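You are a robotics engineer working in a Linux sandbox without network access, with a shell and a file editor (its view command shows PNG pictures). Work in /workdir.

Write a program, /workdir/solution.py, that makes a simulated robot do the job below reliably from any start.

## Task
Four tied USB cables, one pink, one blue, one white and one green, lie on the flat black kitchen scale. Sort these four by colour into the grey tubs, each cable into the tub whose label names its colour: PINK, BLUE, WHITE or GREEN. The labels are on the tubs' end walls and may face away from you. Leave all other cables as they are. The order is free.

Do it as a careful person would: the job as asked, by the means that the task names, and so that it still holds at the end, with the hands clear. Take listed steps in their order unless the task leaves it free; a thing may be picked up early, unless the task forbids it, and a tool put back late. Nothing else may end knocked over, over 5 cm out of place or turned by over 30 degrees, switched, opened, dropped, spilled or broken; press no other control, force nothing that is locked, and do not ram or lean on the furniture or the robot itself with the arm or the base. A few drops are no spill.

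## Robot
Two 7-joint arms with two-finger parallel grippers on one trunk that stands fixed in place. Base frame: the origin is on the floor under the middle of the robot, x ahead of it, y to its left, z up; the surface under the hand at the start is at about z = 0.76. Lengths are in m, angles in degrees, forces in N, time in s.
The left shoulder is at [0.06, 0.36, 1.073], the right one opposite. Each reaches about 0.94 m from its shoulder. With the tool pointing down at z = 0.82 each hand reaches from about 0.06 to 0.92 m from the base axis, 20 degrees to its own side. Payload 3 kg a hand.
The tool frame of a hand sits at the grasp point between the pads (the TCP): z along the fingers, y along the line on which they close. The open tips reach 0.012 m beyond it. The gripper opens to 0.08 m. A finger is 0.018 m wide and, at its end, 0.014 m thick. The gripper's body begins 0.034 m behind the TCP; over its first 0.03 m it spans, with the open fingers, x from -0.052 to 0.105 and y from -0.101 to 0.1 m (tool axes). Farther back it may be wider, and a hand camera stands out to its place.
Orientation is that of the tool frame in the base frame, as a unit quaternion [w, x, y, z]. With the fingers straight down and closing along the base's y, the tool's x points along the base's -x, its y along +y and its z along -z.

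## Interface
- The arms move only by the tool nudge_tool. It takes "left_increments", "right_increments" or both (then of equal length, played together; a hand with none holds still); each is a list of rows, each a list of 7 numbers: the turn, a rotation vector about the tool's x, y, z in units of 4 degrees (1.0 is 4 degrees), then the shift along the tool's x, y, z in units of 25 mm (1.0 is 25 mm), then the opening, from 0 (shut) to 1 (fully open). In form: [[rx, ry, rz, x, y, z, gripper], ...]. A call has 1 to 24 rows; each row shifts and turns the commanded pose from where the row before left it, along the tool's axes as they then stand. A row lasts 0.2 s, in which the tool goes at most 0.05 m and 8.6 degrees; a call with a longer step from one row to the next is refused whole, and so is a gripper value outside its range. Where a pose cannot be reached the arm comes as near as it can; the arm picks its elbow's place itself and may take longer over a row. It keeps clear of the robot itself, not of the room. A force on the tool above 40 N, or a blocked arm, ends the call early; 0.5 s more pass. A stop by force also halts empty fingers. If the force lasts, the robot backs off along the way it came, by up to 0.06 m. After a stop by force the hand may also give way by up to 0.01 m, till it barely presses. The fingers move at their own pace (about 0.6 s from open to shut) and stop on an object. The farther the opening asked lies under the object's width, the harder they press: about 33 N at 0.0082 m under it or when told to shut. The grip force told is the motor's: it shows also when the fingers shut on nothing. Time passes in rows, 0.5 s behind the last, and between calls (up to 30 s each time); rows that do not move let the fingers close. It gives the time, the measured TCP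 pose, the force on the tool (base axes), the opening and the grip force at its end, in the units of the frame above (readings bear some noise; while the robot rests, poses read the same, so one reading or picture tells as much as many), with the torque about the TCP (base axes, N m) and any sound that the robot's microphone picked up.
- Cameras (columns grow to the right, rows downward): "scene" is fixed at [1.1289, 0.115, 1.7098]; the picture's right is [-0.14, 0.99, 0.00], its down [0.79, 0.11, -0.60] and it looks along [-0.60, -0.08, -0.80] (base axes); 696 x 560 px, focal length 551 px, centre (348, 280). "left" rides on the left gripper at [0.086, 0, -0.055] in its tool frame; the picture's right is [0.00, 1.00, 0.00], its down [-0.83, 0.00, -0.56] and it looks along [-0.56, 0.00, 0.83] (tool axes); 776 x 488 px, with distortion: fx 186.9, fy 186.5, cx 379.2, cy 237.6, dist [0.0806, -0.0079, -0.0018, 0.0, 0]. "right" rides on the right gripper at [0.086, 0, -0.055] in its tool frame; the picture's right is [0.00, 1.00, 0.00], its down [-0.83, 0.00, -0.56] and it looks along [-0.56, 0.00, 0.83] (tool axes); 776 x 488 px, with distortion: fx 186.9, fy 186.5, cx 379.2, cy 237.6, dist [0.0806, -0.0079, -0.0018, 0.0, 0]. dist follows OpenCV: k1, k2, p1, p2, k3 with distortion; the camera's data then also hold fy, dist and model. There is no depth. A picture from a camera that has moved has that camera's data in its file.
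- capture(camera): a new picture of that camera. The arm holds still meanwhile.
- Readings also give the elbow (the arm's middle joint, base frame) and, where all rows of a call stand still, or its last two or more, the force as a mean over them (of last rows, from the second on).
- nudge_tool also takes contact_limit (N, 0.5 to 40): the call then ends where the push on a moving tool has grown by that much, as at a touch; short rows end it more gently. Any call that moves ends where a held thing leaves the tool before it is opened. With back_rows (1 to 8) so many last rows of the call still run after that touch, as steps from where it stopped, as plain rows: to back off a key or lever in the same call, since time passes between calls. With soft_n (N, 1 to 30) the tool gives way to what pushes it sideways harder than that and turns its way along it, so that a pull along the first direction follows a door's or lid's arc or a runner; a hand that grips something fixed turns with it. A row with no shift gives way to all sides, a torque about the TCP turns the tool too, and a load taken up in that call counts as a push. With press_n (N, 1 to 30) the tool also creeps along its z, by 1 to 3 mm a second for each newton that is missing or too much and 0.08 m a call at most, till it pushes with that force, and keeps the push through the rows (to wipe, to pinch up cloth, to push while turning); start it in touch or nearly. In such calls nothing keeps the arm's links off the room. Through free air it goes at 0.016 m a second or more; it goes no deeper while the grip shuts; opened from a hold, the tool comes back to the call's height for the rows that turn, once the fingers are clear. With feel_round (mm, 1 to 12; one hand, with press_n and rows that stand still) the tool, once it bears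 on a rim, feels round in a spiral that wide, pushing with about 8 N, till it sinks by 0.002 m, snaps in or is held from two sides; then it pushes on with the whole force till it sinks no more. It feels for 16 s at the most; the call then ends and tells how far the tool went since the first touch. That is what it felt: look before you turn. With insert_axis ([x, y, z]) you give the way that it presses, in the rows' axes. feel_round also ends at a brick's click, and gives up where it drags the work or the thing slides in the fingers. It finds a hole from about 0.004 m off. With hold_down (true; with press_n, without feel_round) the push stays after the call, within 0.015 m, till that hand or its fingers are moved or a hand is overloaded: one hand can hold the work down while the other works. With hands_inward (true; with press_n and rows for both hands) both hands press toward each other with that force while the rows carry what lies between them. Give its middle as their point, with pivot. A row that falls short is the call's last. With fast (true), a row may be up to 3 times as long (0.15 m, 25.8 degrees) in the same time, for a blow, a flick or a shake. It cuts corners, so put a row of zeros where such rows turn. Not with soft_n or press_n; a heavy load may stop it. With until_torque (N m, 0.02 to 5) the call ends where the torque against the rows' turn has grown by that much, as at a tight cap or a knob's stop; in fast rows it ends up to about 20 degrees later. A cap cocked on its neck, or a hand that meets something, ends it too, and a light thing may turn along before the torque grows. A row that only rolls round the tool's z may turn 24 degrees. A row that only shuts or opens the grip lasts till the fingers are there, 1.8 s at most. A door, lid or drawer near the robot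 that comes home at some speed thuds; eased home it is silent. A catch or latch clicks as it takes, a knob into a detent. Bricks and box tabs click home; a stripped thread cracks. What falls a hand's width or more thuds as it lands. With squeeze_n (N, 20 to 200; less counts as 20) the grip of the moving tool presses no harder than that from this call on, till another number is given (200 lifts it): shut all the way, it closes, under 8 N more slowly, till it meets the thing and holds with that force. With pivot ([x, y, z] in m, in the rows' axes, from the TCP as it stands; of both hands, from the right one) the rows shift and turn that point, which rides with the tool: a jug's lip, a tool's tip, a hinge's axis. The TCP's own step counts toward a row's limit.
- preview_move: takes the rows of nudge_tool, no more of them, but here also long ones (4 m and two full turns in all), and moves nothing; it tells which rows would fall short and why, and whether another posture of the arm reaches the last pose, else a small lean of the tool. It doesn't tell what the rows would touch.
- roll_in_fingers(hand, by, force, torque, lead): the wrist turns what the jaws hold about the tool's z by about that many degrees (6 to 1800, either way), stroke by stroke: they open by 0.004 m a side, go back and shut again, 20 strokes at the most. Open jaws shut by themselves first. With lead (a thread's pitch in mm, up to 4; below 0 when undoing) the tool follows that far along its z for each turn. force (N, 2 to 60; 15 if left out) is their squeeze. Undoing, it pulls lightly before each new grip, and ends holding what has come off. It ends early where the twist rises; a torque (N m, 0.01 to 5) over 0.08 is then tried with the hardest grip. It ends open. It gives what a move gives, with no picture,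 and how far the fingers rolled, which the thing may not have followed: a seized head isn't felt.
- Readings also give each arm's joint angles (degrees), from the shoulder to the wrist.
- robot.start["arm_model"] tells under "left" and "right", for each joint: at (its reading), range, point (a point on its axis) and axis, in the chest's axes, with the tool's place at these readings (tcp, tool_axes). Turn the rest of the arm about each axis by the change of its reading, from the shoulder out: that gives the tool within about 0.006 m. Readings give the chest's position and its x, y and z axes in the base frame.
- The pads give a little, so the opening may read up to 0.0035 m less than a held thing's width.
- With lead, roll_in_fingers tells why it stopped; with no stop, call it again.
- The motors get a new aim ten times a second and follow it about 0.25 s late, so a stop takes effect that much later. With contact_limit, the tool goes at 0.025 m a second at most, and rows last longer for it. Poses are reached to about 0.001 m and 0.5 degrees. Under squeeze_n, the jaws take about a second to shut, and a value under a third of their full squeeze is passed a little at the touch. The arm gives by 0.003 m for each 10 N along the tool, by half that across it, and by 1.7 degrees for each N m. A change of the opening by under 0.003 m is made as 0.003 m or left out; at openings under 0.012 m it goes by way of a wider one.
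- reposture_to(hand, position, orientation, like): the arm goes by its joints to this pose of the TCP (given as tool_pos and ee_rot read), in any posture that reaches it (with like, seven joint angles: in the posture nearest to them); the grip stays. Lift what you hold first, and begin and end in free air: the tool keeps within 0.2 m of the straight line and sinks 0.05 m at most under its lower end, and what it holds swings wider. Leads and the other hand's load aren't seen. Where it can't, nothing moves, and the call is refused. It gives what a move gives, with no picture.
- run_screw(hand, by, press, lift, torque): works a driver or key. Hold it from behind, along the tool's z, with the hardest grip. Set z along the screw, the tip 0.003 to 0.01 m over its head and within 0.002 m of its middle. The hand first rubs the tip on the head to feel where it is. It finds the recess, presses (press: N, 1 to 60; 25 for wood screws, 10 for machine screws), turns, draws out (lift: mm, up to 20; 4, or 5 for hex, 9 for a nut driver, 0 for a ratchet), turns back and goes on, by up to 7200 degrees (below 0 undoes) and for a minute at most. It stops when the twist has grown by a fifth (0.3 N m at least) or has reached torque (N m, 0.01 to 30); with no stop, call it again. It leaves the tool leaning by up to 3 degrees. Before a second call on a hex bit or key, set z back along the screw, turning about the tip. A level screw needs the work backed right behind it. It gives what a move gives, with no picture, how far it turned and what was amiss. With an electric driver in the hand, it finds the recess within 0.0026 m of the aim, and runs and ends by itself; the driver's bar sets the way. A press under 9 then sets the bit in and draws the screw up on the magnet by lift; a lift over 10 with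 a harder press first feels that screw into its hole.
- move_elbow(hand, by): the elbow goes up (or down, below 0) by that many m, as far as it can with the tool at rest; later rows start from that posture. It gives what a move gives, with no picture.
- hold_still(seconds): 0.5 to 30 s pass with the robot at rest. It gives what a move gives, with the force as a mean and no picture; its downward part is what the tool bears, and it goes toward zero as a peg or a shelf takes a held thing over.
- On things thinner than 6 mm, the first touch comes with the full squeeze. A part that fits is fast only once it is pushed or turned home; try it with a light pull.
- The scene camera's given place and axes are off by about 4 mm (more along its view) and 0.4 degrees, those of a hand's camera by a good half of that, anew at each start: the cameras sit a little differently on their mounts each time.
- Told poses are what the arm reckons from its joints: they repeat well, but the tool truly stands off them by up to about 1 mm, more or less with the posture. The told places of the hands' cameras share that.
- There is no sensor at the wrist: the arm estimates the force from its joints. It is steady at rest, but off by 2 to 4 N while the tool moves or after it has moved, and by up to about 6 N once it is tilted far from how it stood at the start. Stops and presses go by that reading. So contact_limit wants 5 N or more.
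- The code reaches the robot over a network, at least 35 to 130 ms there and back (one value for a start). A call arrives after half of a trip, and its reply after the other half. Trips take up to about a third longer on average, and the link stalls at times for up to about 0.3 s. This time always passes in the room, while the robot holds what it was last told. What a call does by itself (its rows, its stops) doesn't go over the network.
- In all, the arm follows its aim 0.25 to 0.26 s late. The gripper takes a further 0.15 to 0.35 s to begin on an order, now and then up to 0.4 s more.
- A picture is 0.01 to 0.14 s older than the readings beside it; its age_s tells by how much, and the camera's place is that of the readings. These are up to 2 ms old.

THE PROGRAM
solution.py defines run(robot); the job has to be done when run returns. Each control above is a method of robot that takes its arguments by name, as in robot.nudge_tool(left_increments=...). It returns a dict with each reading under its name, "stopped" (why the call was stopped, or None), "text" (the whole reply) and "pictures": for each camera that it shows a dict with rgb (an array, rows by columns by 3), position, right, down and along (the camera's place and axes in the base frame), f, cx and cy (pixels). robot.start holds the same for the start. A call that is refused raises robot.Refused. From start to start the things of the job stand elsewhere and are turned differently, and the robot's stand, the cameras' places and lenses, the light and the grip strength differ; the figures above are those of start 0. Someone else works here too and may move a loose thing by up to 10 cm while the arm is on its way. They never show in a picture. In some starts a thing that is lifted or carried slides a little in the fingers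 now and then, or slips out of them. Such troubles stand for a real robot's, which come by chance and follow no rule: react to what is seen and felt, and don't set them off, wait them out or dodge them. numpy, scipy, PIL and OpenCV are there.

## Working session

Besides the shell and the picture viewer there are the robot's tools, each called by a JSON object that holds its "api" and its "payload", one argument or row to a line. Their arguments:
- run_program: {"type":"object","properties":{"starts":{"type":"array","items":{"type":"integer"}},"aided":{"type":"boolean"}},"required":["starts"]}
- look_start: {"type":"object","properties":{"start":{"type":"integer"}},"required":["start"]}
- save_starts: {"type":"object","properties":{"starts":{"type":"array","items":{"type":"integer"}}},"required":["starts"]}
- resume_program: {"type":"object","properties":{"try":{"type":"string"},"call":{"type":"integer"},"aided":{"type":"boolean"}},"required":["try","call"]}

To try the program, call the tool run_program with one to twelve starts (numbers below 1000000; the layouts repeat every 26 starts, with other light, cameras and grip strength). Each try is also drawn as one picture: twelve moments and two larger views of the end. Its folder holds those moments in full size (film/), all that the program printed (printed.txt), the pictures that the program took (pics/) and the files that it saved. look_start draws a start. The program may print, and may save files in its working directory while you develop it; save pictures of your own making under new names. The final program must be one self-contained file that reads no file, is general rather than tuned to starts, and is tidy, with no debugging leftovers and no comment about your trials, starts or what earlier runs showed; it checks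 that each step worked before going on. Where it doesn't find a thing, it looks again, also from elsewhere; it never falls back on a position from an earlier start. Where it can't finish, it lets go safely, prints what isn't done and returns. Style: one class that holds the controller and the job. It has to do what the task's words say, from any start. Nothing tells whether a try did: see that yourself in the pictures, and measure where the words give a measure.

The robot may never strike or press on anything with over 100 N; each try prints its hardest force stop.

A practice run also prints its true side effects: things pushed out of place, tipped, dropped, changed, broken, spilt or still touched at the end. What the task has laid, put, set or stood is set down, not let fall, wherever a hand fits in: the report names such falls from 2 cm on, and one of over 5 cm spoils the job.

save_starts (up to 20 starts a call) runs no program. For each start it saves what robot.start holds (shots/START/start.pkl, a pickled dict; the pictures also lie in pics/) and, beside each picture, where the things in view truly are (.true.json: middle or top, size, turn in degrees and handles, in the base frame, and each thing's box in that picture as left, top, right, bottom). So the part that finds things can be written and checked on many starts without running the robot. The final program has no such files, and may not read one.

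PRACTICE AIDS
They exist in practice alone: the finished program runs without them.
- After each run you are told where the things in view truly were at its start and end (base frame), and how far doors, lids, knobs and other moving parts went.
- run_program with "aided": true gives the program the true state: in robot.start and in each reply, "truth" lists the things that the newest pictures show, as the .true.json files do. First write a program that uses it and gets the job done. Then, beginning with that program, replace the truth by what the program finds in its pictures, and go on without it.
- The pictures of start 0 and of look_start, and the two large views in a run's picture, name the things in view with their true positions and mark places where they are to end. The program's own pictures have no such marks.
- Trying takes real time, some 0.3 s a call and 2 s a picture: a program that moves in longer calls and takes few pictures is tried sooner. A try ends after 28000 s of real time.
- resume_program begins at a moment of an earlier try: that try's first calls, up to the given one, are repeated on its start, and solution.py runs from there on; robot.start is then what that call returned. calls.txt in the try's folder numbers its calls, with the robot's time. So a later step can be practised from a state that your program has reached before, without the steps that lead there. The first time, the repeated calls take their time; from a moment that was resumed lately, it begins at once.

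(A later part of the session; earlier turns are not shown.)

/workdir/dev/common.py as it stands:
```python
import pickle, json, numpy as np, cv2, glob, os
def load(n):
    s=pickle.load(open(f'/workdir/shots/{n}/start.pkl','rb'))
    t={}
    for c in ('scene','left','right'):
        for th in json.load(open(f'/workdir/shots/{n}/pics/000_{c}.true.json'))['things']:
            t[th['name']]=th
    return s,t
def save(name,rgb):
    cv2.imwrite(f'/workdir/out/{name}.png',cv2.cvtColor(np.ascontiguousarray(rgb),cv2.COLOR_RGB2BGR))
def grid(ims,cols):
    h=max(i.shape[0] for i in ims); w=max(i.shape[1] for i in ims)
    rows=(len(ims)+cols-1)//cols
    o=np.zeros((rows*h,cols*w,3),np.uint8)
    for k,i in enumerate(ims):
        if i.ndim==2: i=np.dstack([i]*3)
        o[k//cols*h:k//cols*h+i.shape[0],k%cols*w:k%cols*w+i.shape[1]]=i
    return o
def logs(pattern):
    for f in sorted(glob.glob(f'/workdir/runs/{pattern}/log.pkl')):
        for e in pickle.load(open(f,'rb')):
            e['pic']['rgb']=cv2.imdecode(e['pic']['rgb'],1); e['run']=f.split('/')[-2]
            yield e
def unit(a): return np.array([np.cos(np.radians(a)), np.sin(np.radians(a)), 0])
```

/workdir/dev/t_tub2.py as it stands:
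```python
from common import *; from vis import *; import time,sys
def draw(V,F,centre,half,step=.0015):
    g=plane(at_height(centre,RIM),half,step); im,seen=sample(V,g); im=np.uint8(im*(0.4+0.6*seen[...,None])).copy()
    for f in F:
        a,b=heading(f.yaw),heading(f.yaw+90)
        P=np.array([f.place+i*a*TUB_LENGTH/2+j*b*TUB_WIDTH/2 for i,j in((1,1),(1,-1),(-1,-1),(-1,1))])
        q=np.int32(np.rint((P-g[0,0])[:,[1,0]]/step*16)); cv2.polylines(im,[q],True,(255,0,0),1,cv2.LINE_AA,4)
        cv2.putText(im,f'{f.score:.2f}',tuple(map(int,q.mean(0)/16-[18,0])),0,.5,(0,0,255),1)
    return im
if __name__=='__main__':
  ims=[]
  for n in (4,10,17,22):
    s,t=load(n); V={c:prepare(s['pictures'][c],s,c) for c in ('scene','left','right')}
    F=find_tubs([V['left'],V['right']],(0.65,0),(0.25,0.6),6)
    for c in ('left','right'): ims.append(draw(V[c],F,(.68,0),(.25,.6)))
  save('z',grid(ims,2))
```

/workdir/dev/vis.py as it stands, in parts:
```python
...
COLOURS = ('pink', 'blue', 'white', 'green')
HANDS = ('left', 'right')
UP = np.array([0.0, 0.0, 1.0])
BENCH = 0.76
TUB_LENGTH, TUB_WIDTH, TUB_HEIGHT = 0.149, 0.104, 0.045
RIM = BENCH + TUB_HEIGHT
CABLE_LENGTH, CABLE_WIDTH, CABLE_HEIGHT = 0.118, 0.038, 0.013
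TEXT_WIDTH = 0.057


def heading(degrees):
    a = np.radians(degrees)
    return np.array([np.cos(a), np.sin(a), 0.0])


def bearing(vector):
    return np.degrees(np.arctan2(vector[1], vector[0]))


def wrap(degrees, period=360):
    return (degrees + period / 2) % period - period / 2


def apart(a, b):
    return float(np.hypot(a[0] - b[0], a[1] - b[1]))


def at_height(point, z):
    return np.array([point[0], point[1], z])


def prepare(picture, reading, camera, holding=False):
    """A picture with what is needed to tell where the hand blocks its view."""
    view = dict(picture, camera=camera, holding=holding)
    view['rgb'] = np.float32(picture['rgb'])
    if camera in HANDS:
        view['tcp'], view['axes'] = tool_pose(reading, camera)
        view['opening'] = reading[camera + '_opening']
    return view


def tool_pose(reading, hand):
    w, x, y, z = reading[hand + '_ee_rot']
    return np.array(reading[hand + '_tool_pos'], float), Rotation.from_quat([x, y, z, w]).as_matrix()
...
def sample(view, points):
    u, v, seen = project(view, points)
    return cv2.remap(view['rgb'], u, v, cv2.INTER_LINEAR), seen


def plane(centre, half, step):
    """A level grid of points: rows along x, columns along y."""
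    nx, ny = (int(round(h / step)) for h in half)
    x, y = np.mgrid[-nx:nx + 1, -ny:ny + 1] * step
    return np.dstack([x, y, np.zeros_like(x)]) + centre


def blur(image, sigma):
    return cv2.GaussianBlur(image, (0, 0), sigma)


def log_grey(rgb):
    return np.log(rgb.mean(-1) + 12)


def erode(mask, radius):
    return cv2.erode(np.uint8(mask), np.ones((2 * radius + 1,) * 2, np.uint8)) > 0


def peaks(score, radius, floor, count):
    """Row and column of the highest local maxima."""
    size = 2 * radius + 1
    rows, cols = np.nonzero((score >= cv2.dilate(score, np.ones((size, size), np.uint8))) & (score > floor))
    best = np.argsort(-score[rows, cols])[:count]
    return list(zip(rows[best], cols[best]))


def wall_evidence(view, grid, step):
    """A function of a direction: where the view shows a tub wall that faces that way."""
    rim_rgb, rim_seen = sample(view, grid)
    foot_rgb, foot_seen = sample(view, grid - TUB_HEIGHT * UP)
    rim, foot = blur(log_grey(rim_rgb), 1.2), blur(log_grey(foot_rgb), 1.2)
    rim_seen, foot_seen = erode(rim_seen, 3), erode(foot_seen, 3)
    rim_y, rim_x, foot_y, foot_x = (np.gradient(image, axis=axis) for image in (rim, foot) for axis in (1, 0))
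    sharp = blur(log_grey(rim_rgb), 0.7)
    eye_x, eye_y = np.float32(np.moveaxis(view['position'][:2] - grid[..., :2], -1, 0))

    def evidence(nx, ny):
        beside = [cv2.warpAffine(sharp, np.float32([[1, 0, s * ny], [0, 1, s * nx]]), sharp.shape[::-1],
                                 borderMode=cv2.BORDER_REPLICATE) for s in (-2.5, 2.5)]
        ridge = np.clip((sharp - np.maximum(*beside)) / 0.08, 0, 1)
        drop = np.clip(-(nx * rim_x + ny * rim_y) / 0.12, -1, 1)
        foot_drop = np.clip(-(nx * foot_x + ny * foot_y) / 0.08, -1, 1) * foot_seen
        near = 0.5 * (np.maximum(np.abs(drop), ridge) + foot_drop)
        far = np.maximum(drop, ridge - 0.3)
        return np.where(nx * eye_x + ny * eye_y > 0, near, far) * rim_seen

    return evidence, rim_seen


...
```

View /workdir/out/z.png

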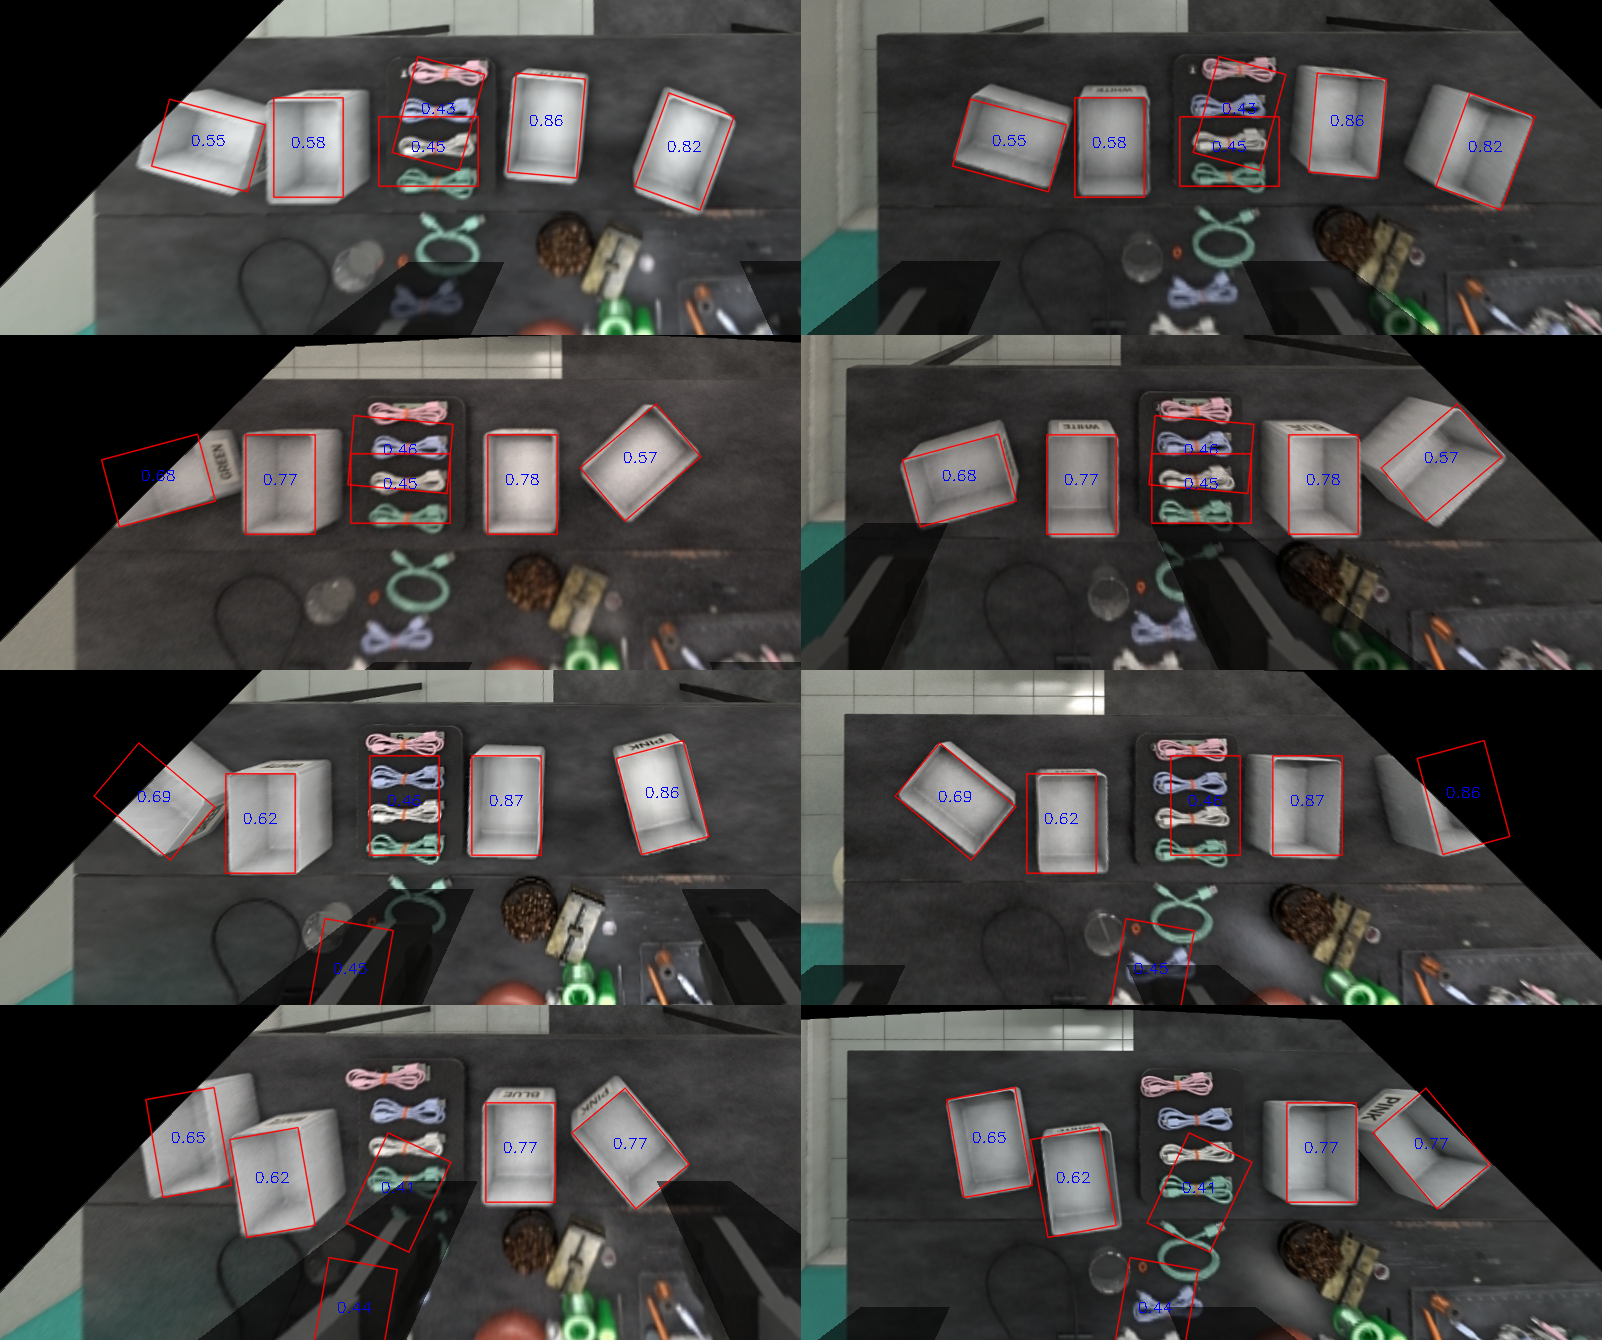

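```bash
cd /workdir/dev; python3 - <<'E'
s=open('vis.py').read()
i=s.index('def wall_evidence')
s=s[:i]+'''def shifted(image, dx, dy):
    """The image's values dx rows and dy columns farther on."""
    return cv2.warpAffine(image, np.float32([[1, 0, -dy], [0, 1, -dx]]), image.shape[::-1],
                          borderMode=cv2.BORDER_REPLICATE)


def match_tubs(view, centre, half, step, yaws, count):
    """The best matches of a tub's outline whose middles lie within half of centre.

    A far wall shows as a drop from the rim to the dark bench, a near wall as an
    edge at the rim and a drop at its foot; inside the rim all is bright.
    """
    margin = int(0.1 / step)
    grid = plane(at_height(centre, RIM), np.add(half, margin * step), step)
    (rim, seen), (foot, foot_seen) = sample(view, grid), sample(view, grid - TUB_HEIGHT * UP)
    seen, foot_seen = erode(seen, 3), erode(foot_seen, 3)
    rim, foot = blur(log_grey(rim), 0.7), blur(log_grey(foot), 1.2)
    dark = np.clip((view['bench'] + 0.35 - rim) / 0.25, 0, 1)
    (rim_x, rim_y), (foot_x, foot_y) = np.gradient(blur(rim, 1.0)), np.gradient(foot)
    eye_x, eye_y = np.float32(np.moveaxis(view['position'][:2] - grid[..., :2], -1, 0))
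    rows, cols = seen.shape[0] - 2 * margin, seen.shape[1] - 2 * margin
    scores = []
    for yaw in yaws:
        walls = []
        for turn in (0, 90, 180, 270):
            normal, along = heading(yaw + turn), heading(yaw + turn + 90)
            nx, ny = float(normal[0]), float(normal[1])
            beside = np.maximum(shifted(rim, 2.5 * nx, 2.5 * ny), shifted(rim, -2.5 * nx, -2.5 * ny))
            ridge = np.clip((rim - beside) / 0.08, 0, 1)
            drop = np.clip(-(nx * rim_x + ny * rim_y) / 0.12, -1, 1)
            foot_drop = np.clip(-(nx * foot_x + ny * foot_y) / 0.08, -1, 1) * foot_seen
            near = 0.5 * (np.maximum(np.abs(drop), ridge) + foot_drop)
            evidence = np.where(nx * eye_x + ny * eye_y > 0, near, np.maximum(drop, ridge - 0.3))
            evidence = (evidence - 0.6 * shifted(dark * seen, -0.022 / step * nx, -0.022 / step * ny)) * seen
            out, span = (TUB_WIDTH, TUB_LENGTH) if turn % 180 else (TUB_LENGTH, TUB_WIDTH)
            total, weight = np.float32(0.6), np.float32(2)
            for t in np.linspace(0.011 - span / 2, span / 2 - 0.011, 20):
                i, j = np.rint((normal * out / 2 + along * t)[:2] / step).astype(int) + margin
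                total = total + evidence[i:i + rows, j:j + cols]
                weight = weight + seen[i:i + rows, j:j + cols]
            walls.append(total / weight)
        scores.append(0.75 * np.mean(walls, 0) + 0.25 * np.min(walls, 0))
    best, turn = np.max(scores, 0), np.argmax(scores, 0)
    return [Thing(place=grid[i + margin, j + margin], yaw=yaws[turn[i, j]], score=float(best[i, j]))
            for i, j in peaks(best, int(0.04 / step), -9, count)]


def find_tubs(view, centre, half, count):
    """Tubs that the view shows around centre, best first."""
    rough = match_tubs(view, centre, half, 0.003, np.arange(0, 180, 5.0), count)
    tubs = []
    for tub in rough:
        fine = match_tubs(view, tub.place, (0.0075, 0.0075), 0.0015, tub.yaw + np.arange(-4, 4.1), 1)[0]
        tubs.append(Thing(place=fine.place, yaw=fine.yaw, score=(tub.score + fine.score) / 2))
    return sorted(tubs, key=lambda tub: -tub.score)
'''
s=s.replace('''        view['opening'] = reading[camera + '_opening']
''','''        view['opening'] = reading[camera + '_opening']
    rgb, seen = sample(view, plane(at_height(WORK_MIDDLE, BENCH), WORK_HALF, 0.005))
    grey = log_grey(rgb[seen])
    view['bench'] = np.percentile(grey, 35)
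    view['rgb'] *= np.exp(view['bench']) / np.exp(view['bench'])
''')
s=s.replace("TEXT_WIDTH = 0.057\n","TEXT_WIDTH = 0.057\nWORK_MIDDLE, WORK_HALF = (0.66, 0.0), (0.25, 0.62)\n")
open('vis.py','w').write(s)
E
cat > t_tub.py <<'E'
from common import *; from vis import *; import time,sys
from collections import defaultdict
R=defaultdict(list)
def ev(key,name,V,F,T,want):
    ok=lambda f,x: apart(f.place,x['centre'])<.022 and abs(wrap(f.yaw-x['yaw']-90,180))<8
    bad=[f.score for f in F if not any(ok(f,x) for x in T)]
    for x in want:
        g=[f for f in F if ok(f,x)]
        R[key].append((name,g[0].score if g else -1, apart(g[0].place,x['centre']) if g else 0, abs(wrap(g[0].yaw-x['yaw']-90,180)) if g else 0,max(bad+[0])))
for n in range(26):
    s,t=load(n); T=[t['tub marked '+c.upper()] for c in COLOURS]
    for c,w in (('scene',T),('left',T[:2]),('right',T[2:])):
        V=prepare(s['pictures'][c],s,c); ev('start '+c,n,V,find_tubs(V,WORK_MIDDLE,WORK_HALF,7),T,w)
for e in logs('004*'):
    k=e['tag'][0]
    if k in('label','overtub','placed'):
        T=[e['truth']['tub marked '+c.upper()] for c in COLOURS]; x=e['truth']['tub marked '+e['tag'][1].upper()]
        V=prepare(e['pic'],e['read'],e['cam'],k=='overtub'); ev(k,e['run'][4:]+e['tag'][1],V,find_tubs(V,x['centre'],(.12,.12),3),T,[x])
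for k,v in R.items():
    print(k,'lowest',[(a[0],round(a[1],2)) for a in sorted(v,key=lambda a:a[1])[:4]],'med %.2f'%np.median([a[1] for a in v]),'\n    bad',sorted({(round(a[4],2),a[0]) for a in v})[-3:],'err med/max %.1f %.1f yaw max %.1f'%(1e3*np.median([a[2] for a in v]),1e3*max(a[2] for a in v),max(a[3] for a in v)))
E
time python3 t_tub.py
```

```text
start scene lowest [(16, -1), (19, -1), (20, 0.46), (8, 0.48)] med 0.69 
    bad [(0.58, 11), (0.59, 0), (0.61, 5)] err med/max 6.6 21.1 yaw max 2.0
start left lowest [(6, 0.78), (7, 0.79), (13, 0.79), (24, 0.79)] med 0.88 
    bad [(0.49, 13), (0.49, 19), (0.51, 4)] err med/max 3.3 7.1 yaw max 2.0
start right lowest [(20, 0.8), (8, 0.81), (21, 0.81), (9, 0.82)] med 0.89 
    bad [(0.55, 6), (0.56, 22), (0.57, 7)] err med/max 3.2 7.6 yaw max 2.0
label lowest [('start14blue', -1), ('start4pink', -1), ('start4blue', -1), ('start3blue', 0.46)] med 0.74 
    bad [(0.4, 'start4pink'), (0.42, 'start14blue'), (0.51, 'start4blue')] err med/max 3.2 7.5 yaw max 2.0
overtub lowest [('start4blue', -1), ('start4pink', 0.5), ('start7green', 0.53), ('start2blue', 0.54)] med 0.58 
    bad [(0.46, 'start14blue'), (0.49, 'start5white'), (0.53, 'start4blue')] err med/max 2.1 15.3 yaw max 4.0
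placed lowest [('start2green', -1), ('start5green', 0.54), ('start5blue', 0.59), ('start7green', 0.59)] med 0.77 
    bad [(0.48, 'start14white'), (0.5, 'start5white'), (0.53, 'start2blue')] err med/max 3.0 21.5 yaw max 4.0
real	1m47.511s
user	1m57.915s
sys	0m9.819s
```

```bash
cd /workdir/dev; cat > t3.py <<'E'
from t_tub2 import *
ims=[]
W=[('label','start14blue'),('label','start4pink'),('label','start4blue'),('label','start3blue'),('overtub','start4blue'),('overtub','start4pink'),('overtub','start7green'),('overtub','start14blue'),('placed','start2green'),('placed','start5green'),('placed','start5white'),('placed','start2blue')]
for e in logs('004*'):
    k=e['tag'][0]
    if (k,e['run'][4:]+e['tag'][1]) in W:
        x=e['truth']['tub marked '+e['tag'][1].upper()]
        V=prepare(e['pic'],e['read'],e['cam'],k=='overtub'); im=draw(V,find_tubs(V,x['centre'],(.12,.12),2),x['centre'],(.18,.18),.001)
        cv2.putText(im,k+e['run'][4:]+e['tag'][1],(5,15),0,.5,(255,255,0)); ims.append(im)
save('z',grid(ims,4))
E
python3 t3.py
```

```text
(no output)
```

View /workdir/out/z.png

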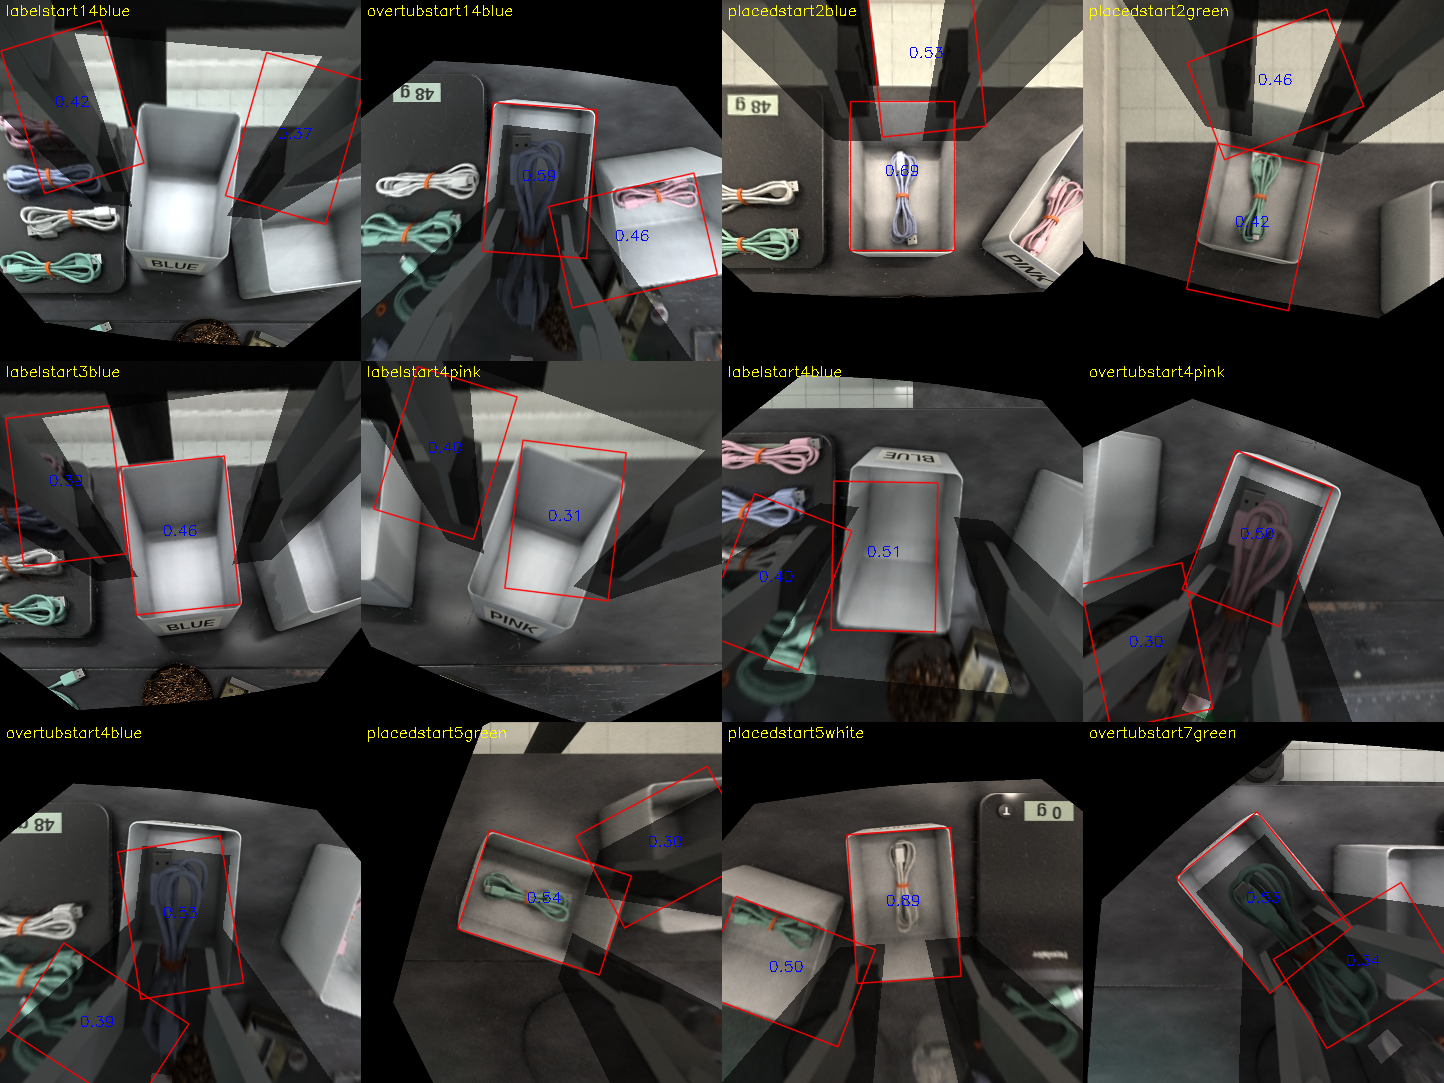

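```bash
cd /workdir/dev; cat > t4.py <<'E'
from common import *; from vis import *
ims=[];acc=[]
def fing(V,x=0.009):
    Z,Y=np.meshgrid(np.arange(0.03,-0.045,-.0002),np.arange(-.08,.08,.0002),indexing='ij')
    P=np.dstack([np.full_like(Y,x),Y,Z])@V['axes'].T+V['tcp']
    return sample(V,P)[0]
if __name__=='__main__':
  for n in (0,4,9):
    s,t=load(n)
    for c in HANDS: ims.append(np.uint8(fing(prepare(s['pictures'][c],s,c))))
  for e in logs('004_start4'):
    if e['tag'] in (('label','pink'),('label','green')): ims.append(np.uint8(fing(prepare(e['pic'],e['read'],e['cam']))))
  save('z',grid(ims,2))
E
python3 t4.py
```

```text
(no output)
```

View /workdir/out/z.png

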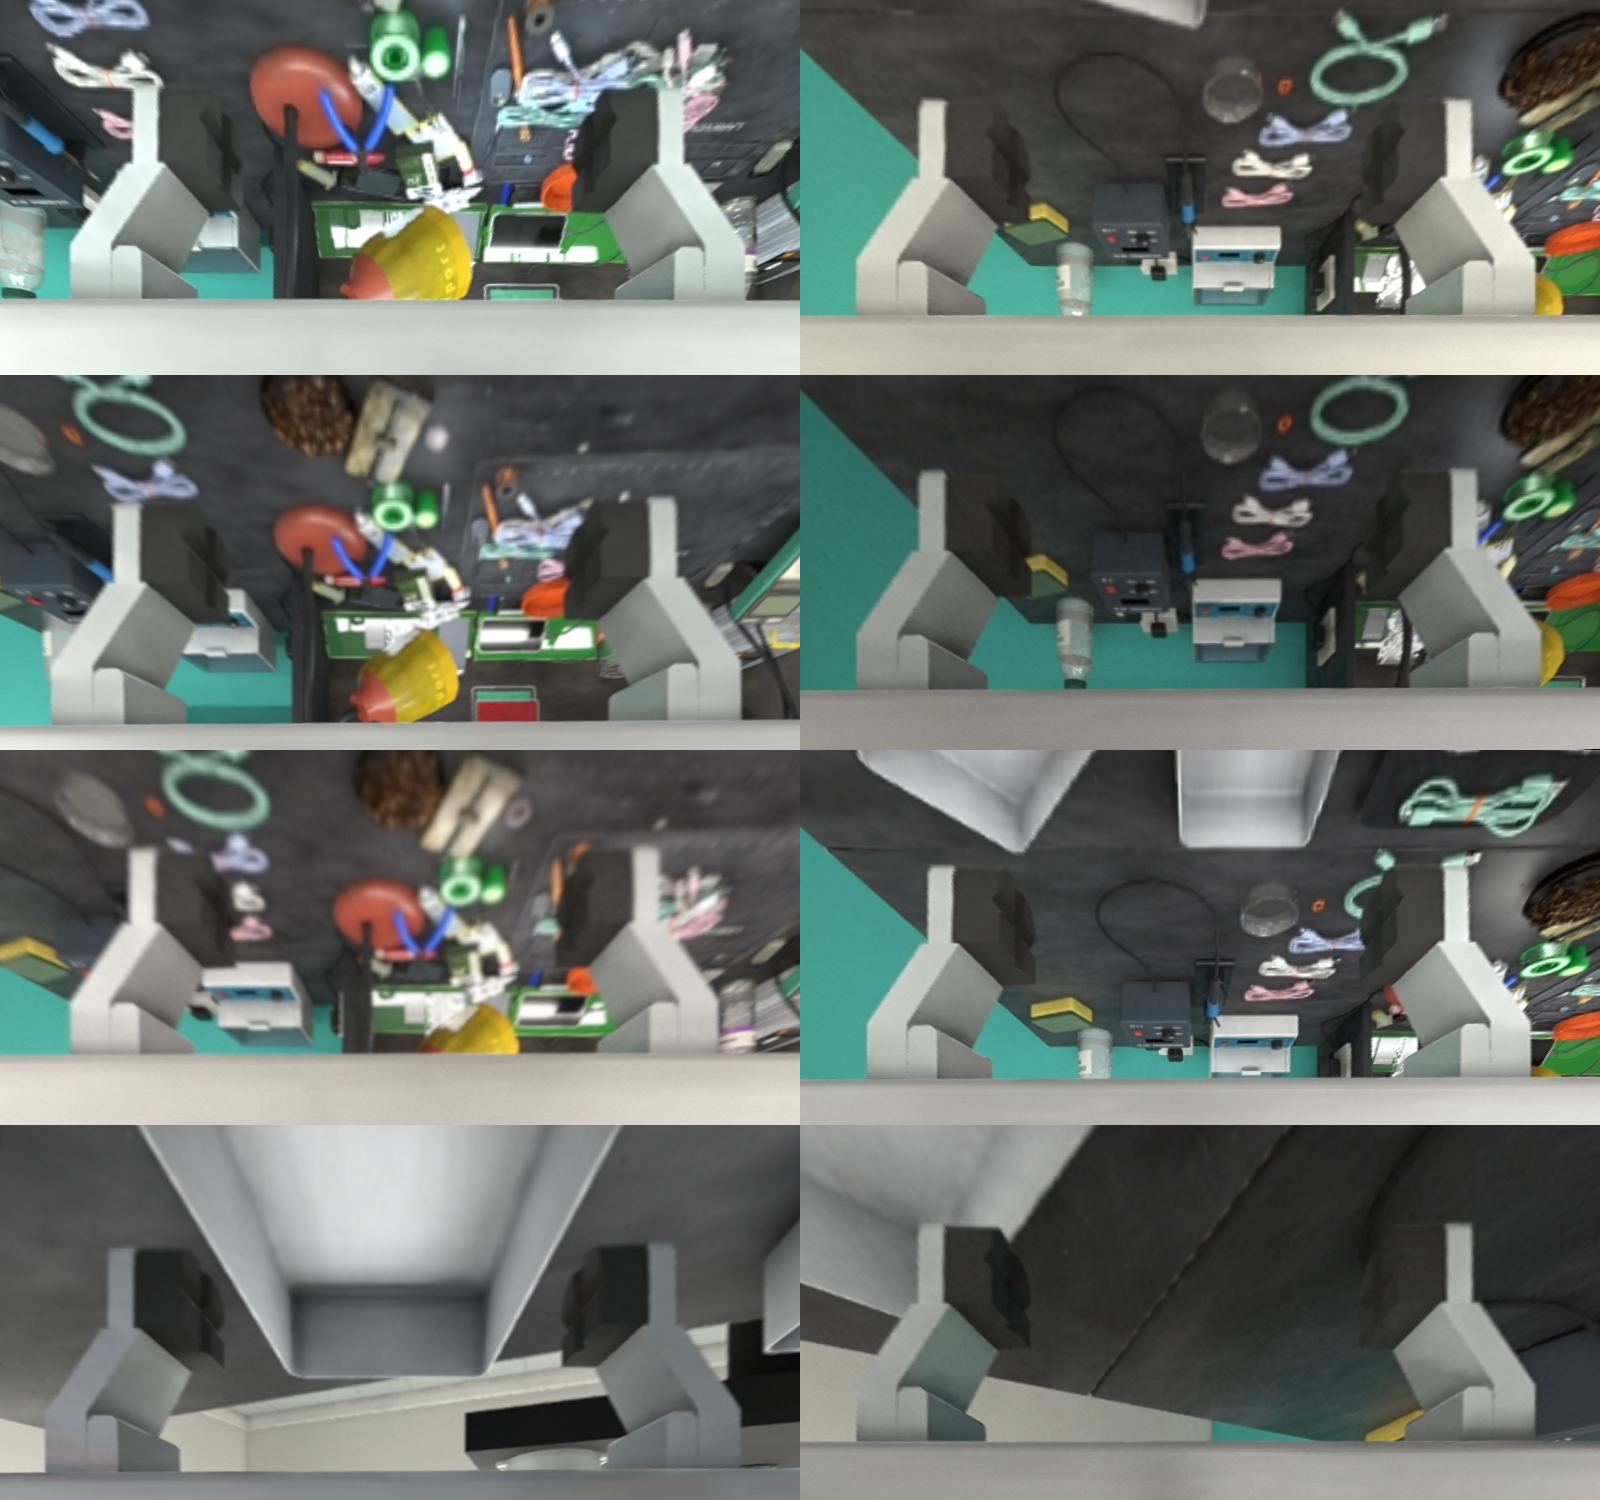

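```bash
cd /workdir/dev; cat >> vis.py <<'E'


PAD_FACE, PAD_BACK, PAD_HEEL, PAD_TOE = 0.009, 0.0080, -0.005, 0.0095


def mount_error(view):
    """How far a hand camera sits off its told place (tool axes), from where its fingers show.

    The edges between the black pads and the grey fingers show against any background.
    """
    t = np.linspace(0.1, 0.9, 9)[:, None]
    grey, black = [], []
    for side in (-1, 1):
        heel = np.array([PAD_FACE, side * (view['opening'] / 2 + PAD_BACK), PAD_HEEL])
        lengthwise, crosswise = heel + t * [0, 0, PAD_TOE - PAD_HEEL], heel - t * [2 * PAD_FACE, 0, 0]
        for edge, off in ((lengthwise, [0, side * 0.0008, 0]), (crosswise, [0, side * 0.0006, -0.0006])):
            grey.append(edge + off)
            black.append(edge - off)
        tip = heel + [0, 0, PAD_TOE - PAD_HEEL] + t[::2] * [0, side * 0.005, 0]
        grey.append(tip - [0, 0, 0.001])
        black.append(tip + [0, 0, 0.001])
    error, score = np.zeros(3), 0
    for step in (0.0008, 0.0002):
        tries = error + step * np.mgrid[-14:15, -14:15, -14:15].reshape(3, -1).T
        light, dark = (log_grey(sample(view, (np.vstack(points) - tries[:, None]) @ view['axes'].T + view['tcp'])[0])
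                       for points in (grey, black))
        scores = np.tanh((light - dark) / 0.7).mean(1)
        error, score = tries[np.argmax(scores)], scores.max()
    return error, score
E
cat > t5.py <<'E'
from common import *; from vis import *
E=[];D={}
for n in range(26):
    s,t=load(n)
    for c in HANDS:
        V=prepare(s['pictures'][c],s,c); e,sc=mount_error(V); E.append([*e*1e3,sc,*((V['position']-V['tcp'])@V['axes']*1e3)]); D[n,c]=(e,sc)
E=np.array(E); print(E.mean(0).round(2),E.std(0).round(2),E.min(0).round(2),E.max(0).round(2),sep='\n')
last=None
for e in logs('004*'):
    if e['tag'][0] in('label','end') and e['cam']!='scene':
        n=int(e['run'].split('start')[1]); k=(n,e['cam'])
        if k!=last: print('\n',k,(D[k][0]*1e3).round(1),round(D[k][1],2),end=' | '); last=k
        a,sc=mount_error(prepare(e['pic'],e['read'],e['cam'])); print(((a-D[k][0])*1e3).round(1),round(sc,2),end=' ')
E
time python3 t5.py
```

```text
[-1.650e+00 -1.700e-01  1.520e+00  8.400e-01  8.565e+01  6.000e-02
 -5.483e+01]
[1.56 1.79 2.22 0.05 0.49 0.61 0.36]
[ -5.4  -4.2  -4.6   0.7  84.3  -1.4 -55.4]
[  1.6    3.6    7.6    0.9   86.51   1.1  -54.2 ]

 (1, 'left') [-4.   0.6  2.8] 0.81 | [0.2 0.2 0.2] 0.77 [-0.6  0.2 -0. ] 0.78 [-0.8  0.2  0.4] 0.87 
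 (1, 'right') [-2.6  1.   1.6] 0.86 | [0.  1.6 0. ] 0.77 [-0.2 -0.4  0.2] 0.9 [-1.   0.2  0.4] 0.88 
 (14, 'left') [-1.2  2.8 -1. ] 0.73 | [0.4 1.  0.2] 0.87 [1.2 0.  0.6] 0.73 [-0.6  0.6  0.6] 0.85 
 (14, 'right') [-0.4  0.6  3.2] 0.87 | [-1.2 -1.4  0. ] 0.88 [-0.2  0.2  0. ] 0.9 [-1.6 -0.2  0.4] 0.76 
 (2, 'left') [ 0.  -0.2  2.6] 0.88 | [-0.2  0.6 -0.2] 0.72 [ 0.2  0.2 -0.2] 0.91 [-0.8  0.  -0.2] 0.89 
 (2, 'right') [-2.2  1.6  3. ] 0.85 | [0.  0.6 0. ] 0.87 [-0.2 -0.6  0.2] 0.89 [-1.   0.2  0.6] 0.86 
 (3, 'left') [-1.8  0.8  3.8] 0.8 | [ 0.2  0.2 -0.2] 0.89 [-0.2 -0.6 -0.2] 0.78 [-0.6  0.8  0. ] 0.89 
 (3, 'right') [-2.8 -0.8  2.2] 0.86 | [ 0.2 -0.4 -0.8] 0.78 [ 0.2 -0.4  0. ] 0.85 [-0.8 -0.2  0. ] 0.85 
 (4, 'left') [-4.4  1.   7.6] 0.78 | [-0.6  0.8  0. ] 0.78 [-0.2  0.4  0.4] 0.87 [-1.   0.2  1. ] 0.85 
 (4, 'right') [-3.8  0.6  1.6] 0.87 | [0.6 0.6 0.4] 0.83 [0.  0.4 0.2] 0.82 [-1.   0.2  0.4] 0.87 
 (5, 'left') [-1.4  0.6  0.6] 0.74 | [ 0.2 -0.4  1. ] 0.86 [0.  0.4 1. ] 0.87 [-1.4 -0.2  1.2] 0.88 
 (5, 'right') [ 0.4 -1.8  0.6] 0.84 | [-0.2  1.4 -0.4] 0.76 [ 0.  -0.2 -0.4] 0.8 [-0.8  0.4 -0.2] 0.83 
 (7, 'left') [-0.8  2.2  3. ] 0.79 | [ 0.6  0.  -0.6] 0.84 [ 0.6  0.2 -0.4] 0.82 [-0.8 -0.4  0. ] 0.84 
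 (7, 'right') [-2.6 -1.4  3.4] 0.87 | [ 0.   0.4 -0.6] 0.89 [0. 0. 0.] 0.86 [-1.6  0.   0.4] 0.87 
 (8, 'left') [-1.6  1.2  1.8] 0.7 | [-0.2 -1.   0.2] 0.65 [ 0.4 -0.4  0.4] 0.86 [-0.4  0.   0.6] 0.86 
 (8, 'right') [-0.8 -4.2 -0.6] 0.87 | [ 0.   2.  -0.2] 0.78 [-0.2 -0.8 -0.2] 0.86 [-0.8  0.4  0.6] 0.84 
real	1m27.850s
user	1m16.231s
sys	0m13.937s
```

```bash
cd /workdir/dev; python3 - <<'E'
s=open('vis.py').read()
s=s.replace("PAD_FACE, PAD_BACK, PAD_HEEL, PAD_TOE = 0.009, 0.0080, -0.005, 0.0095","PAD_FACE, PAD_BACK, PAD_HEEL, PAD_TOE = 0.009, 0.0091, -0.0054, 0.0093")
s=s.replace('''    for step in (0.0008, 0.0002):
        tries = error + step * np.mgrid[-14:15, -14:15, -14:15].reshape(3, -1).T''','''    for step, n in ((0.001, 10), (0.00025, 5)):
        tries = error + step * (np.indices((2 * n + 1,) * 3).reshape(3, -1).T - n)''')
s=s.replace('''    grey = log_grey(rgb[seen])
    view['bench'] = np.percentile(grey, 35)
    view['rgb'] *= np.exp(view['bench']) / np.exp(view['bench'])
''','''    grey = log_grey(rgb[seen])
    view['bench'] = np.percentile(grey, 35)
    cast = np.exp(np.median(np.log(rgb[seen] + 12) - grey[:, None], 0))
    view['rgb'] = np.float32((view['rgb'] + 12) / cast - 12).clip(0)
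''')
s=s.replace("def prepare(picture, reading, camera, holding=False):","def prepare(picture, reading, camera, holding=False, error=np.zeros(3)):")
s=s.replace('''        view['opening'] = reading[camera + '_opening']
''','''        view['opening'] = reading[camera + '_opening']
        view['position'] = picture['position'] + view['axes'] @ error
''')
s+='''

TINTS = {'pink': (0.27, 0.1), 'blue': (-0.06, 0.22), 'white': (0.02, -0.04), 'green': (-0.36, -0.12)}


def orange(rgb):
    red, green, blue = np.moveaxis(np.log(rgb + 12), -1, 0)
    return np.minimum(red - blue, 1.6 * (red - green) + 0.1)


def find_cables(view, centre, half):
    """Tied cables around centre, each placed as if its tie lay at the height of centre."""
    step, reach = 0.001, 62
    grid = plane(centre, np.add(half, reach * step), step)
    rgb, seen = sample(view, grid)
    tie = orange(cv2.GaussianBlur(rgb, (0, 0), 0.8)) * seen
    blobs = blur(tie, 2.0) - blur(tie, 7.0)
    cables = []
    for i, j in peaks(blobs[reach:-reach, reach:-reach], 14, 0.09, 40):
        window = np.s_[i:i + 2 * reach + 1, j:j + 2 * reach + 1]
        cable = describe_cable(grid[window], rgb[window], seen[window], tie[window])
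        if cable:
            cable.eye = view['position']; cable.blob=blobs[i+reach,j+reach]
            cables.append(cable)
    return cables


def describe_cable(grid, rgb, seen, tie):
    """Place, direction and colour of the cable whose tie lies near the middle of a top view."""
    middle = grid.shape[0] // 2
    near = np.linalg.norm(grid - grid[middle, middle], axis=-1) < 0.02
    weight = np.clip(tie - 0.55 * tie[middle - 2:middle + 3, middle - 2:middle + 3].max(), 0, None)
    parts = cv2.connectedComponents(np.uint8((weight > 0) & near))[1]
    weight = weight * (parts == max(parts[middle - 1:middle + 2, middle - 1:middle + 2].max(), 1))
    if np.count_nonzero(weight) < 12:
        return None
    place = np.tensordot(weight, grid, 2) / weight.sum()
    offsets = (grid - place)[..., :2]
    spreads, axes = np.linalg.eigh(np.cov(offsets[weight > 0].T, aweights=weight[weight > 0]))
    thick, long = np.sqrt(12 * np.maximum(spreads, 0))
    logs = np.log(rgb + 12)
    grey = log_grey(rgb)
    texture = np.minimum(np.abs(blur(grey, 0.7) - blur(grey, 2.5)), 0.12) / 0.12
    best = None
    for yaw in bearing(axes[:, 0]) + np.arange(-30, 31, 2.0):
        along, across = np.abs(offsets @ heading(yaw)[:2]), np.abs(offsets @ heading(yaw + 90)[:2])
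        waist = seen & (along > 0.006) & (along < 0.022) & (across < 0.007)
        notch = seen & (along < 0.014) & (across > 0.015) & (across < 0.024)
        lobes = seen & (along > 0.006) & (along < 0.056) & (across < np.minimum(0.006 + 0.28 * along, 0.017))
        if min(waist.sum(), notch.sum()) < 100:
            continue
        own, ground = logs[waist].mean(0), np.median(logs[notch], 0)
        contrast = np.linalg.norm(own - ground)
        alike = np.clip((logs[lobes] - ground) @ (own - ground) / (contrast ** 2 + 0.1), 0, 1)
        score = alike.mean() + texture[lobes].mean()
        if best is None or score > best.score:
            bright = logs[waist][grey[waist] >= np.median(grey[waist])]
            red, green, blue = np.median(bright - bright[:, 1:2], 0)
            best = Thing(place=place, yaw=yaw % 180, score=score, tint=(red, blue), thick=thick, long=long,
                         barYaw=bearing(axes[:, 0]), level=bright.mean(), contrast=contrast, tex=texture[lobes].mean(), notch=texture[notch].mean(), peak=tie[weight>0].max())
    if best:
        best.colour = min(TINTS, key=lambda c: np.hypot(*np.subtract(best.tint, TINTS[c])))
    return best
'''
open('vis.py','w').write(s)
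E
cat >> common.py <<'E'
def ray_at(eye,p,z): return eye+(p-eye)*(z-eye[2])/(p[2]-eye[2])
E
cat > t6.py <<'E'
from common import *; from vis import *; import time,sys
rows=[]
def ev(key,name,V,T,centre,half,want):
    F=find_cables(V,centre,half); hit=set()
    for f in F:
        m=None
        for c in COLOURS:
            x=T[c+' tied USB cable']; p=ray_at(f.eye,f.place,x['centre'][2]+.005)
            if apart(p,x['centre'])<(.02 if V['camera']=='scene' else .012): m=c; f.err=p-x['centre']; f.dyaw=wrap(f.yaw-x['yaw'],180); f.dbar=wrap(f.barYaw-x['yaw'],180); f.tyaw=x['yaw']
        f.true=m; f.key=key; f.name=name; f.bench=V['bench']; rows.append(f); hit.add(m)
    for c in want:
        if c not in hit: print('MISS',key,name,c)
D={}
for n in range(26):
    s,t=load(n)
    for c in HANDS:
        D[n,c]=mount_error(prepare(s['pictures'][c],s,c))[0]
        ev('start',f'{n}{c}',prepare(s['pictures'][c],s,c,False,D[n,c]),t,at_height(WORK_MIDDLE,.79),(.3,.4),COLOURS)
    ev('scene',f'{n}',prepare(s['pictures']['scene'],s,'scene'),t,at_height(WORK_MIDDLE,.79),(.3,.4),COLOURS)
pickle.dump(D,open('D.pkl','wb'))
for e in logs('004*'):
    k=e['tag'][0]; n=int(e['run'].split('start')[1])
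    if k in('hover','near','placed'):
        x=e['truth'][e['tag'][1]+' tied USB cable']
        ev(k,e['run'][4:]+e['tag'][1],prepare(e['pic'],e['read'],e['cam'],False,D[n,e['cam']]),e['truth'],np.add(x['centre'],[0,0,.005]),(.02,.02),[e['tag'][1]])
pickle.dump(rows,open('rows.pkl','wb'))
print(np.mean(list(D.values()),0))
E
cat > t7.py <<'E'
import pickle,numpy as np
np.set_printoptions(precision=2,suppress=True,linewidth=200)
rows=pickle.load(open('rows.pkl','rb'))
for k in ('start','scene','hover','near','placed'):
    G=[r for r in rows if r.key==k and r.true]; B=[r for r in rows if r.key==k and not r.true]
    print('==',k,len(G),len(B),'wrong colour',[(r.name,r.true,r.colour) for r in G if r.true!=r.colour][:8])
    for f in ('score','blob','peak','thick','long','contrast','tex','notch'):
        m=1000 if f in('thick','long') else 1
        print('   ',f,np.percentile([getattr(r,f)*m for r in G],[0,5,50,95,100]),np.percentile([getattr(r,f)*m for r in B],[0,50,90,100]) if B else '')
    print('    dyaw',np.percentile([r.dyaw for r in G],[0,5,50,95,100]),'dbar',np.percentile([r.dbar for r in G],[0,5,50,95,100]),'err',np.percentile([np.hypot(*r.err[:2])*1e3 for r in G],[50,95,100]))
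    for c in ('pink','blue','white','green'):
        t=np.array([r.tint for r in G if r.true==c]); print('   ',c,t.mean(0),t.min(0),t.max(0),end=';')
    print()
E
time python3 t6.py; python3 t7.py
```

```text
MISS start 6left green
[ 4.80769231e-06 -1.58653846e-04 -1.44230769e-05]
== start 255 1030 wrong colour [('12right', 'pink', 'white'), ('18left', 'pink', 'white'), ('21right', 'pink', 'white')]
    score [0.61 1.29 1.48 1.56 1.59] [0.13 0.85 1.13 1.39]
    blob [0.16 0.22 0.32 0.43 0.52] [0.09 0.16 0.32 0.73]
    peak [0.35 0.41 0.61 0.89 1.04] [-0.26  0.68  0.9   1.39]
    thick [2.59 3.81 4.51 5.48 6.21] [ 1.32 15.04 21.6  34.61]
    long [ 3.96 16.92 23.36 25.72 29.26] [ 3.25 27.26 35.52 42.57]
    contrast [0.35 1.46 1.89 2.22 2.37] [0.04 0.3  0.86 3.21]
    tex [0.34 0.46 0.67 0.79 0.83] [0.04 0.35 0.53 0.69]
    notch [0.06 0.08 0.2  0.48 0.55] [0.04 0.35 0.62 0.79]
    dyaw [-14.45  -7.48  -0.15   3.61  57.94] dbar [-20.49 -16.84   0.35  15.97  83.94] err [ 2.47  6.3  10.04]
    pink [0.19 0.05] [-0.02  0.02] [0.22 0.06];    blue [-0.04  0.14] [-0.05  0.09] [-0.03  0.16];    white [ 0.01 -0.02] [-0.02 -0.04] [0.03 0.  ];    green [-0.22 -0.08] [-0.24 -0.1 ] [-0.21 -0.07];
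== scene 116 572 wrong colour [('18', 'pink', 'white')]
    score [0.84 1.26 1.5  1.59 1.6 ] [0.27 1.07 1.35 1.56]
    blob [0.19 0.24 0.33 0.49 0.57] [0.09 0.2  0.39 0.78]
    peak [0.4  0.47 0.67 0.92 0.98] [-0.09  0.84  1.02  1.86]
    thick [2.58 2.83 4.09 6.14 7.18] [ 1.35 14.75 21.34 33.84]
    long [10.06 12.23 18.82 24.86 26.8 ] [ 3.14 25.01 35.2  40.19]
    contrast [0.16 0.42 1.44 2.12 2.24] [0.03 0.36 0.87 2.28]
    tex [0.45 0.63 0.75 0.82 0.85] [0.08 0.52 0.73 0.84]
    notch [0.03 0.07 0.2  0.45 0.52] [0.05 0.58 0.8  0.88]
    dyaw [-21.42  -4.75   1.37   7.08   9.6 ] dbar [-24.74 -18.81  -2.61  16.67  25.49] err [ 8.73 16.4  18.77]
    pink [0.18 0.05] [0.1  0.04] [0.21 0.06];    blue [-0.04  0.14] [-0.06  0.11] [-0.03  0.16];    white [ 0.01 -0.02] [-0.02 -0.03] [ 0.02 -0.  ];    green [-0.23 -0.08] [-0.24 -0.09] [-0.2  -0.06];
== hover 32 3 wrong colour []
    score [1.5  1.52 1.55 1.59 1.61] [0.78 0.99 1.   1.01]
    blob [0.54 0.54 0.58 0.68 0.7 ] [0.09 0.09 0.1  0.1 ]
    peak [1.15 1.17 1.21 1.26 1.3 ] [0.02 0.04 0.05 0.05]
    thick [2.72 2.78 3.19 3.45 3.57] [6.48 7.4  8.38 8.63]
    long [14.85 15.13 16.66 17.98 18.13] [13.07 22.54 23.38 23.59]
    contrast [1.2  1.24 1.58 1.76 1.86] [0.46 0.53 0.63 0.65]
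    tex [0.78 0.8  0.84 0.87 0.88] [0.47 0.55 0.57 0.58]
    notch [0.1  0.1  0.14 0.42 0.47] [0.46 0.48 0.54 0.56]
    dyaw [-3.23 -2.88  1.05  4.78  5.79] dbar [-1.06 -0.76 -0.07  0.83  0.89] err [3.51 5.49 5.91]
    pink [0.2  0.06] [0.14 0.05] [0.22 0.06];    blue [-0.04  0.15] [-0.05  0.14] [-0.04  0.15];    white [ 0.01 -0.03] [-0.   -0.04] [ 0.02 -0.02];    green [-0.24 -0.09] [-0.24 -0.1 ] [-0.23 -0.07];
== near 34 2 wrong colour []
    score [1.29 1.43 1.52 1.58 1.59] [1.12 1.25 1.36 1.39]
    blob [0.09 0.36 0.61 0.67 0.7 ] [0.09 0.1  0.1  0.1 ]
    peak [0.93 1.03 1.18 1.28 1.29] [0.67 0.82 0.94 0.97]
    thick [3.95 3.98 4.24 5.68 7.85] [7.34 7.49 7.6  7.63]
    long [13.05 14.01 15.32 16.62 23.29] [18.37 20.03 21.37 21.7 ]
    contrast [0.19 0.69 1.45 1.68 1.72] [0.13 0.26 0.36 0.39]
    tex [0.76 0.79 0.83 0.86 0.86] [0.72 0.75 0.77 0.78]
    notch [0.08 0.09 0.19 0.4  0.46] [0.47 0.48 0.48 0.48]
    dyaw [-22.6  -10.3    0.12   4.53   5.33] dbar [-52.6  -19.65   0.38   2.95   4.32] err [ 3.44  6.99 11.44]
    pink [0.22 0.06] [0.21 0.06] [0.23 0.07];    blue [-0.04  0.16] [-0.04  0.15] [-0.04  0.16];    white [ 0.01 -0.02] [ 0.01 -0.03] [ 0.02 -0.01];    green [-0.23 -0.08] [-0.24 -0.09] [-0.22 -0.07];
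== placed 32 0 wrong colour []
    score [0.8  0.9  1.22 1.36 1.43] 
    blob [0.48 0.48 0.55 0.66 0.7 ] 
    peak [0.87 0.92 1.1  1.19 1.21] 
    thick [2.93 3.09 3.49 3.87 3.96] 
    long [11.72 12.15 13.1  14.54 15.62] 
    contrast [0.08 0.09 0.35 0.58 0.71] 
    tex [0.52 0.52 0.64 0.7  0.71] 
    notch [0.06 0.07 0.09 0.13 0.14] 
    dyaw [-17.75 -15.75  -2.4    3.81   9.93] dbar [-1.33 -1.09  0.52  1.67  1.9 ] err [2.87 4.47 4.95]
    pink [0.21 0.06] [0.19 0.05] [0.22 0.06];    blue [-0.05  0.15] [-0.05  0.14] [-0.04  0.15];    white [ 0.02 -0.02] [ 0.01 -0.03] [ 0.02 -0.02];    green [-0.23 -0.07] [-0.24 -0.08] [-0.21 -0.06];
real	1m16.474s
user	1m12.881s
sys	0m4.841s
```

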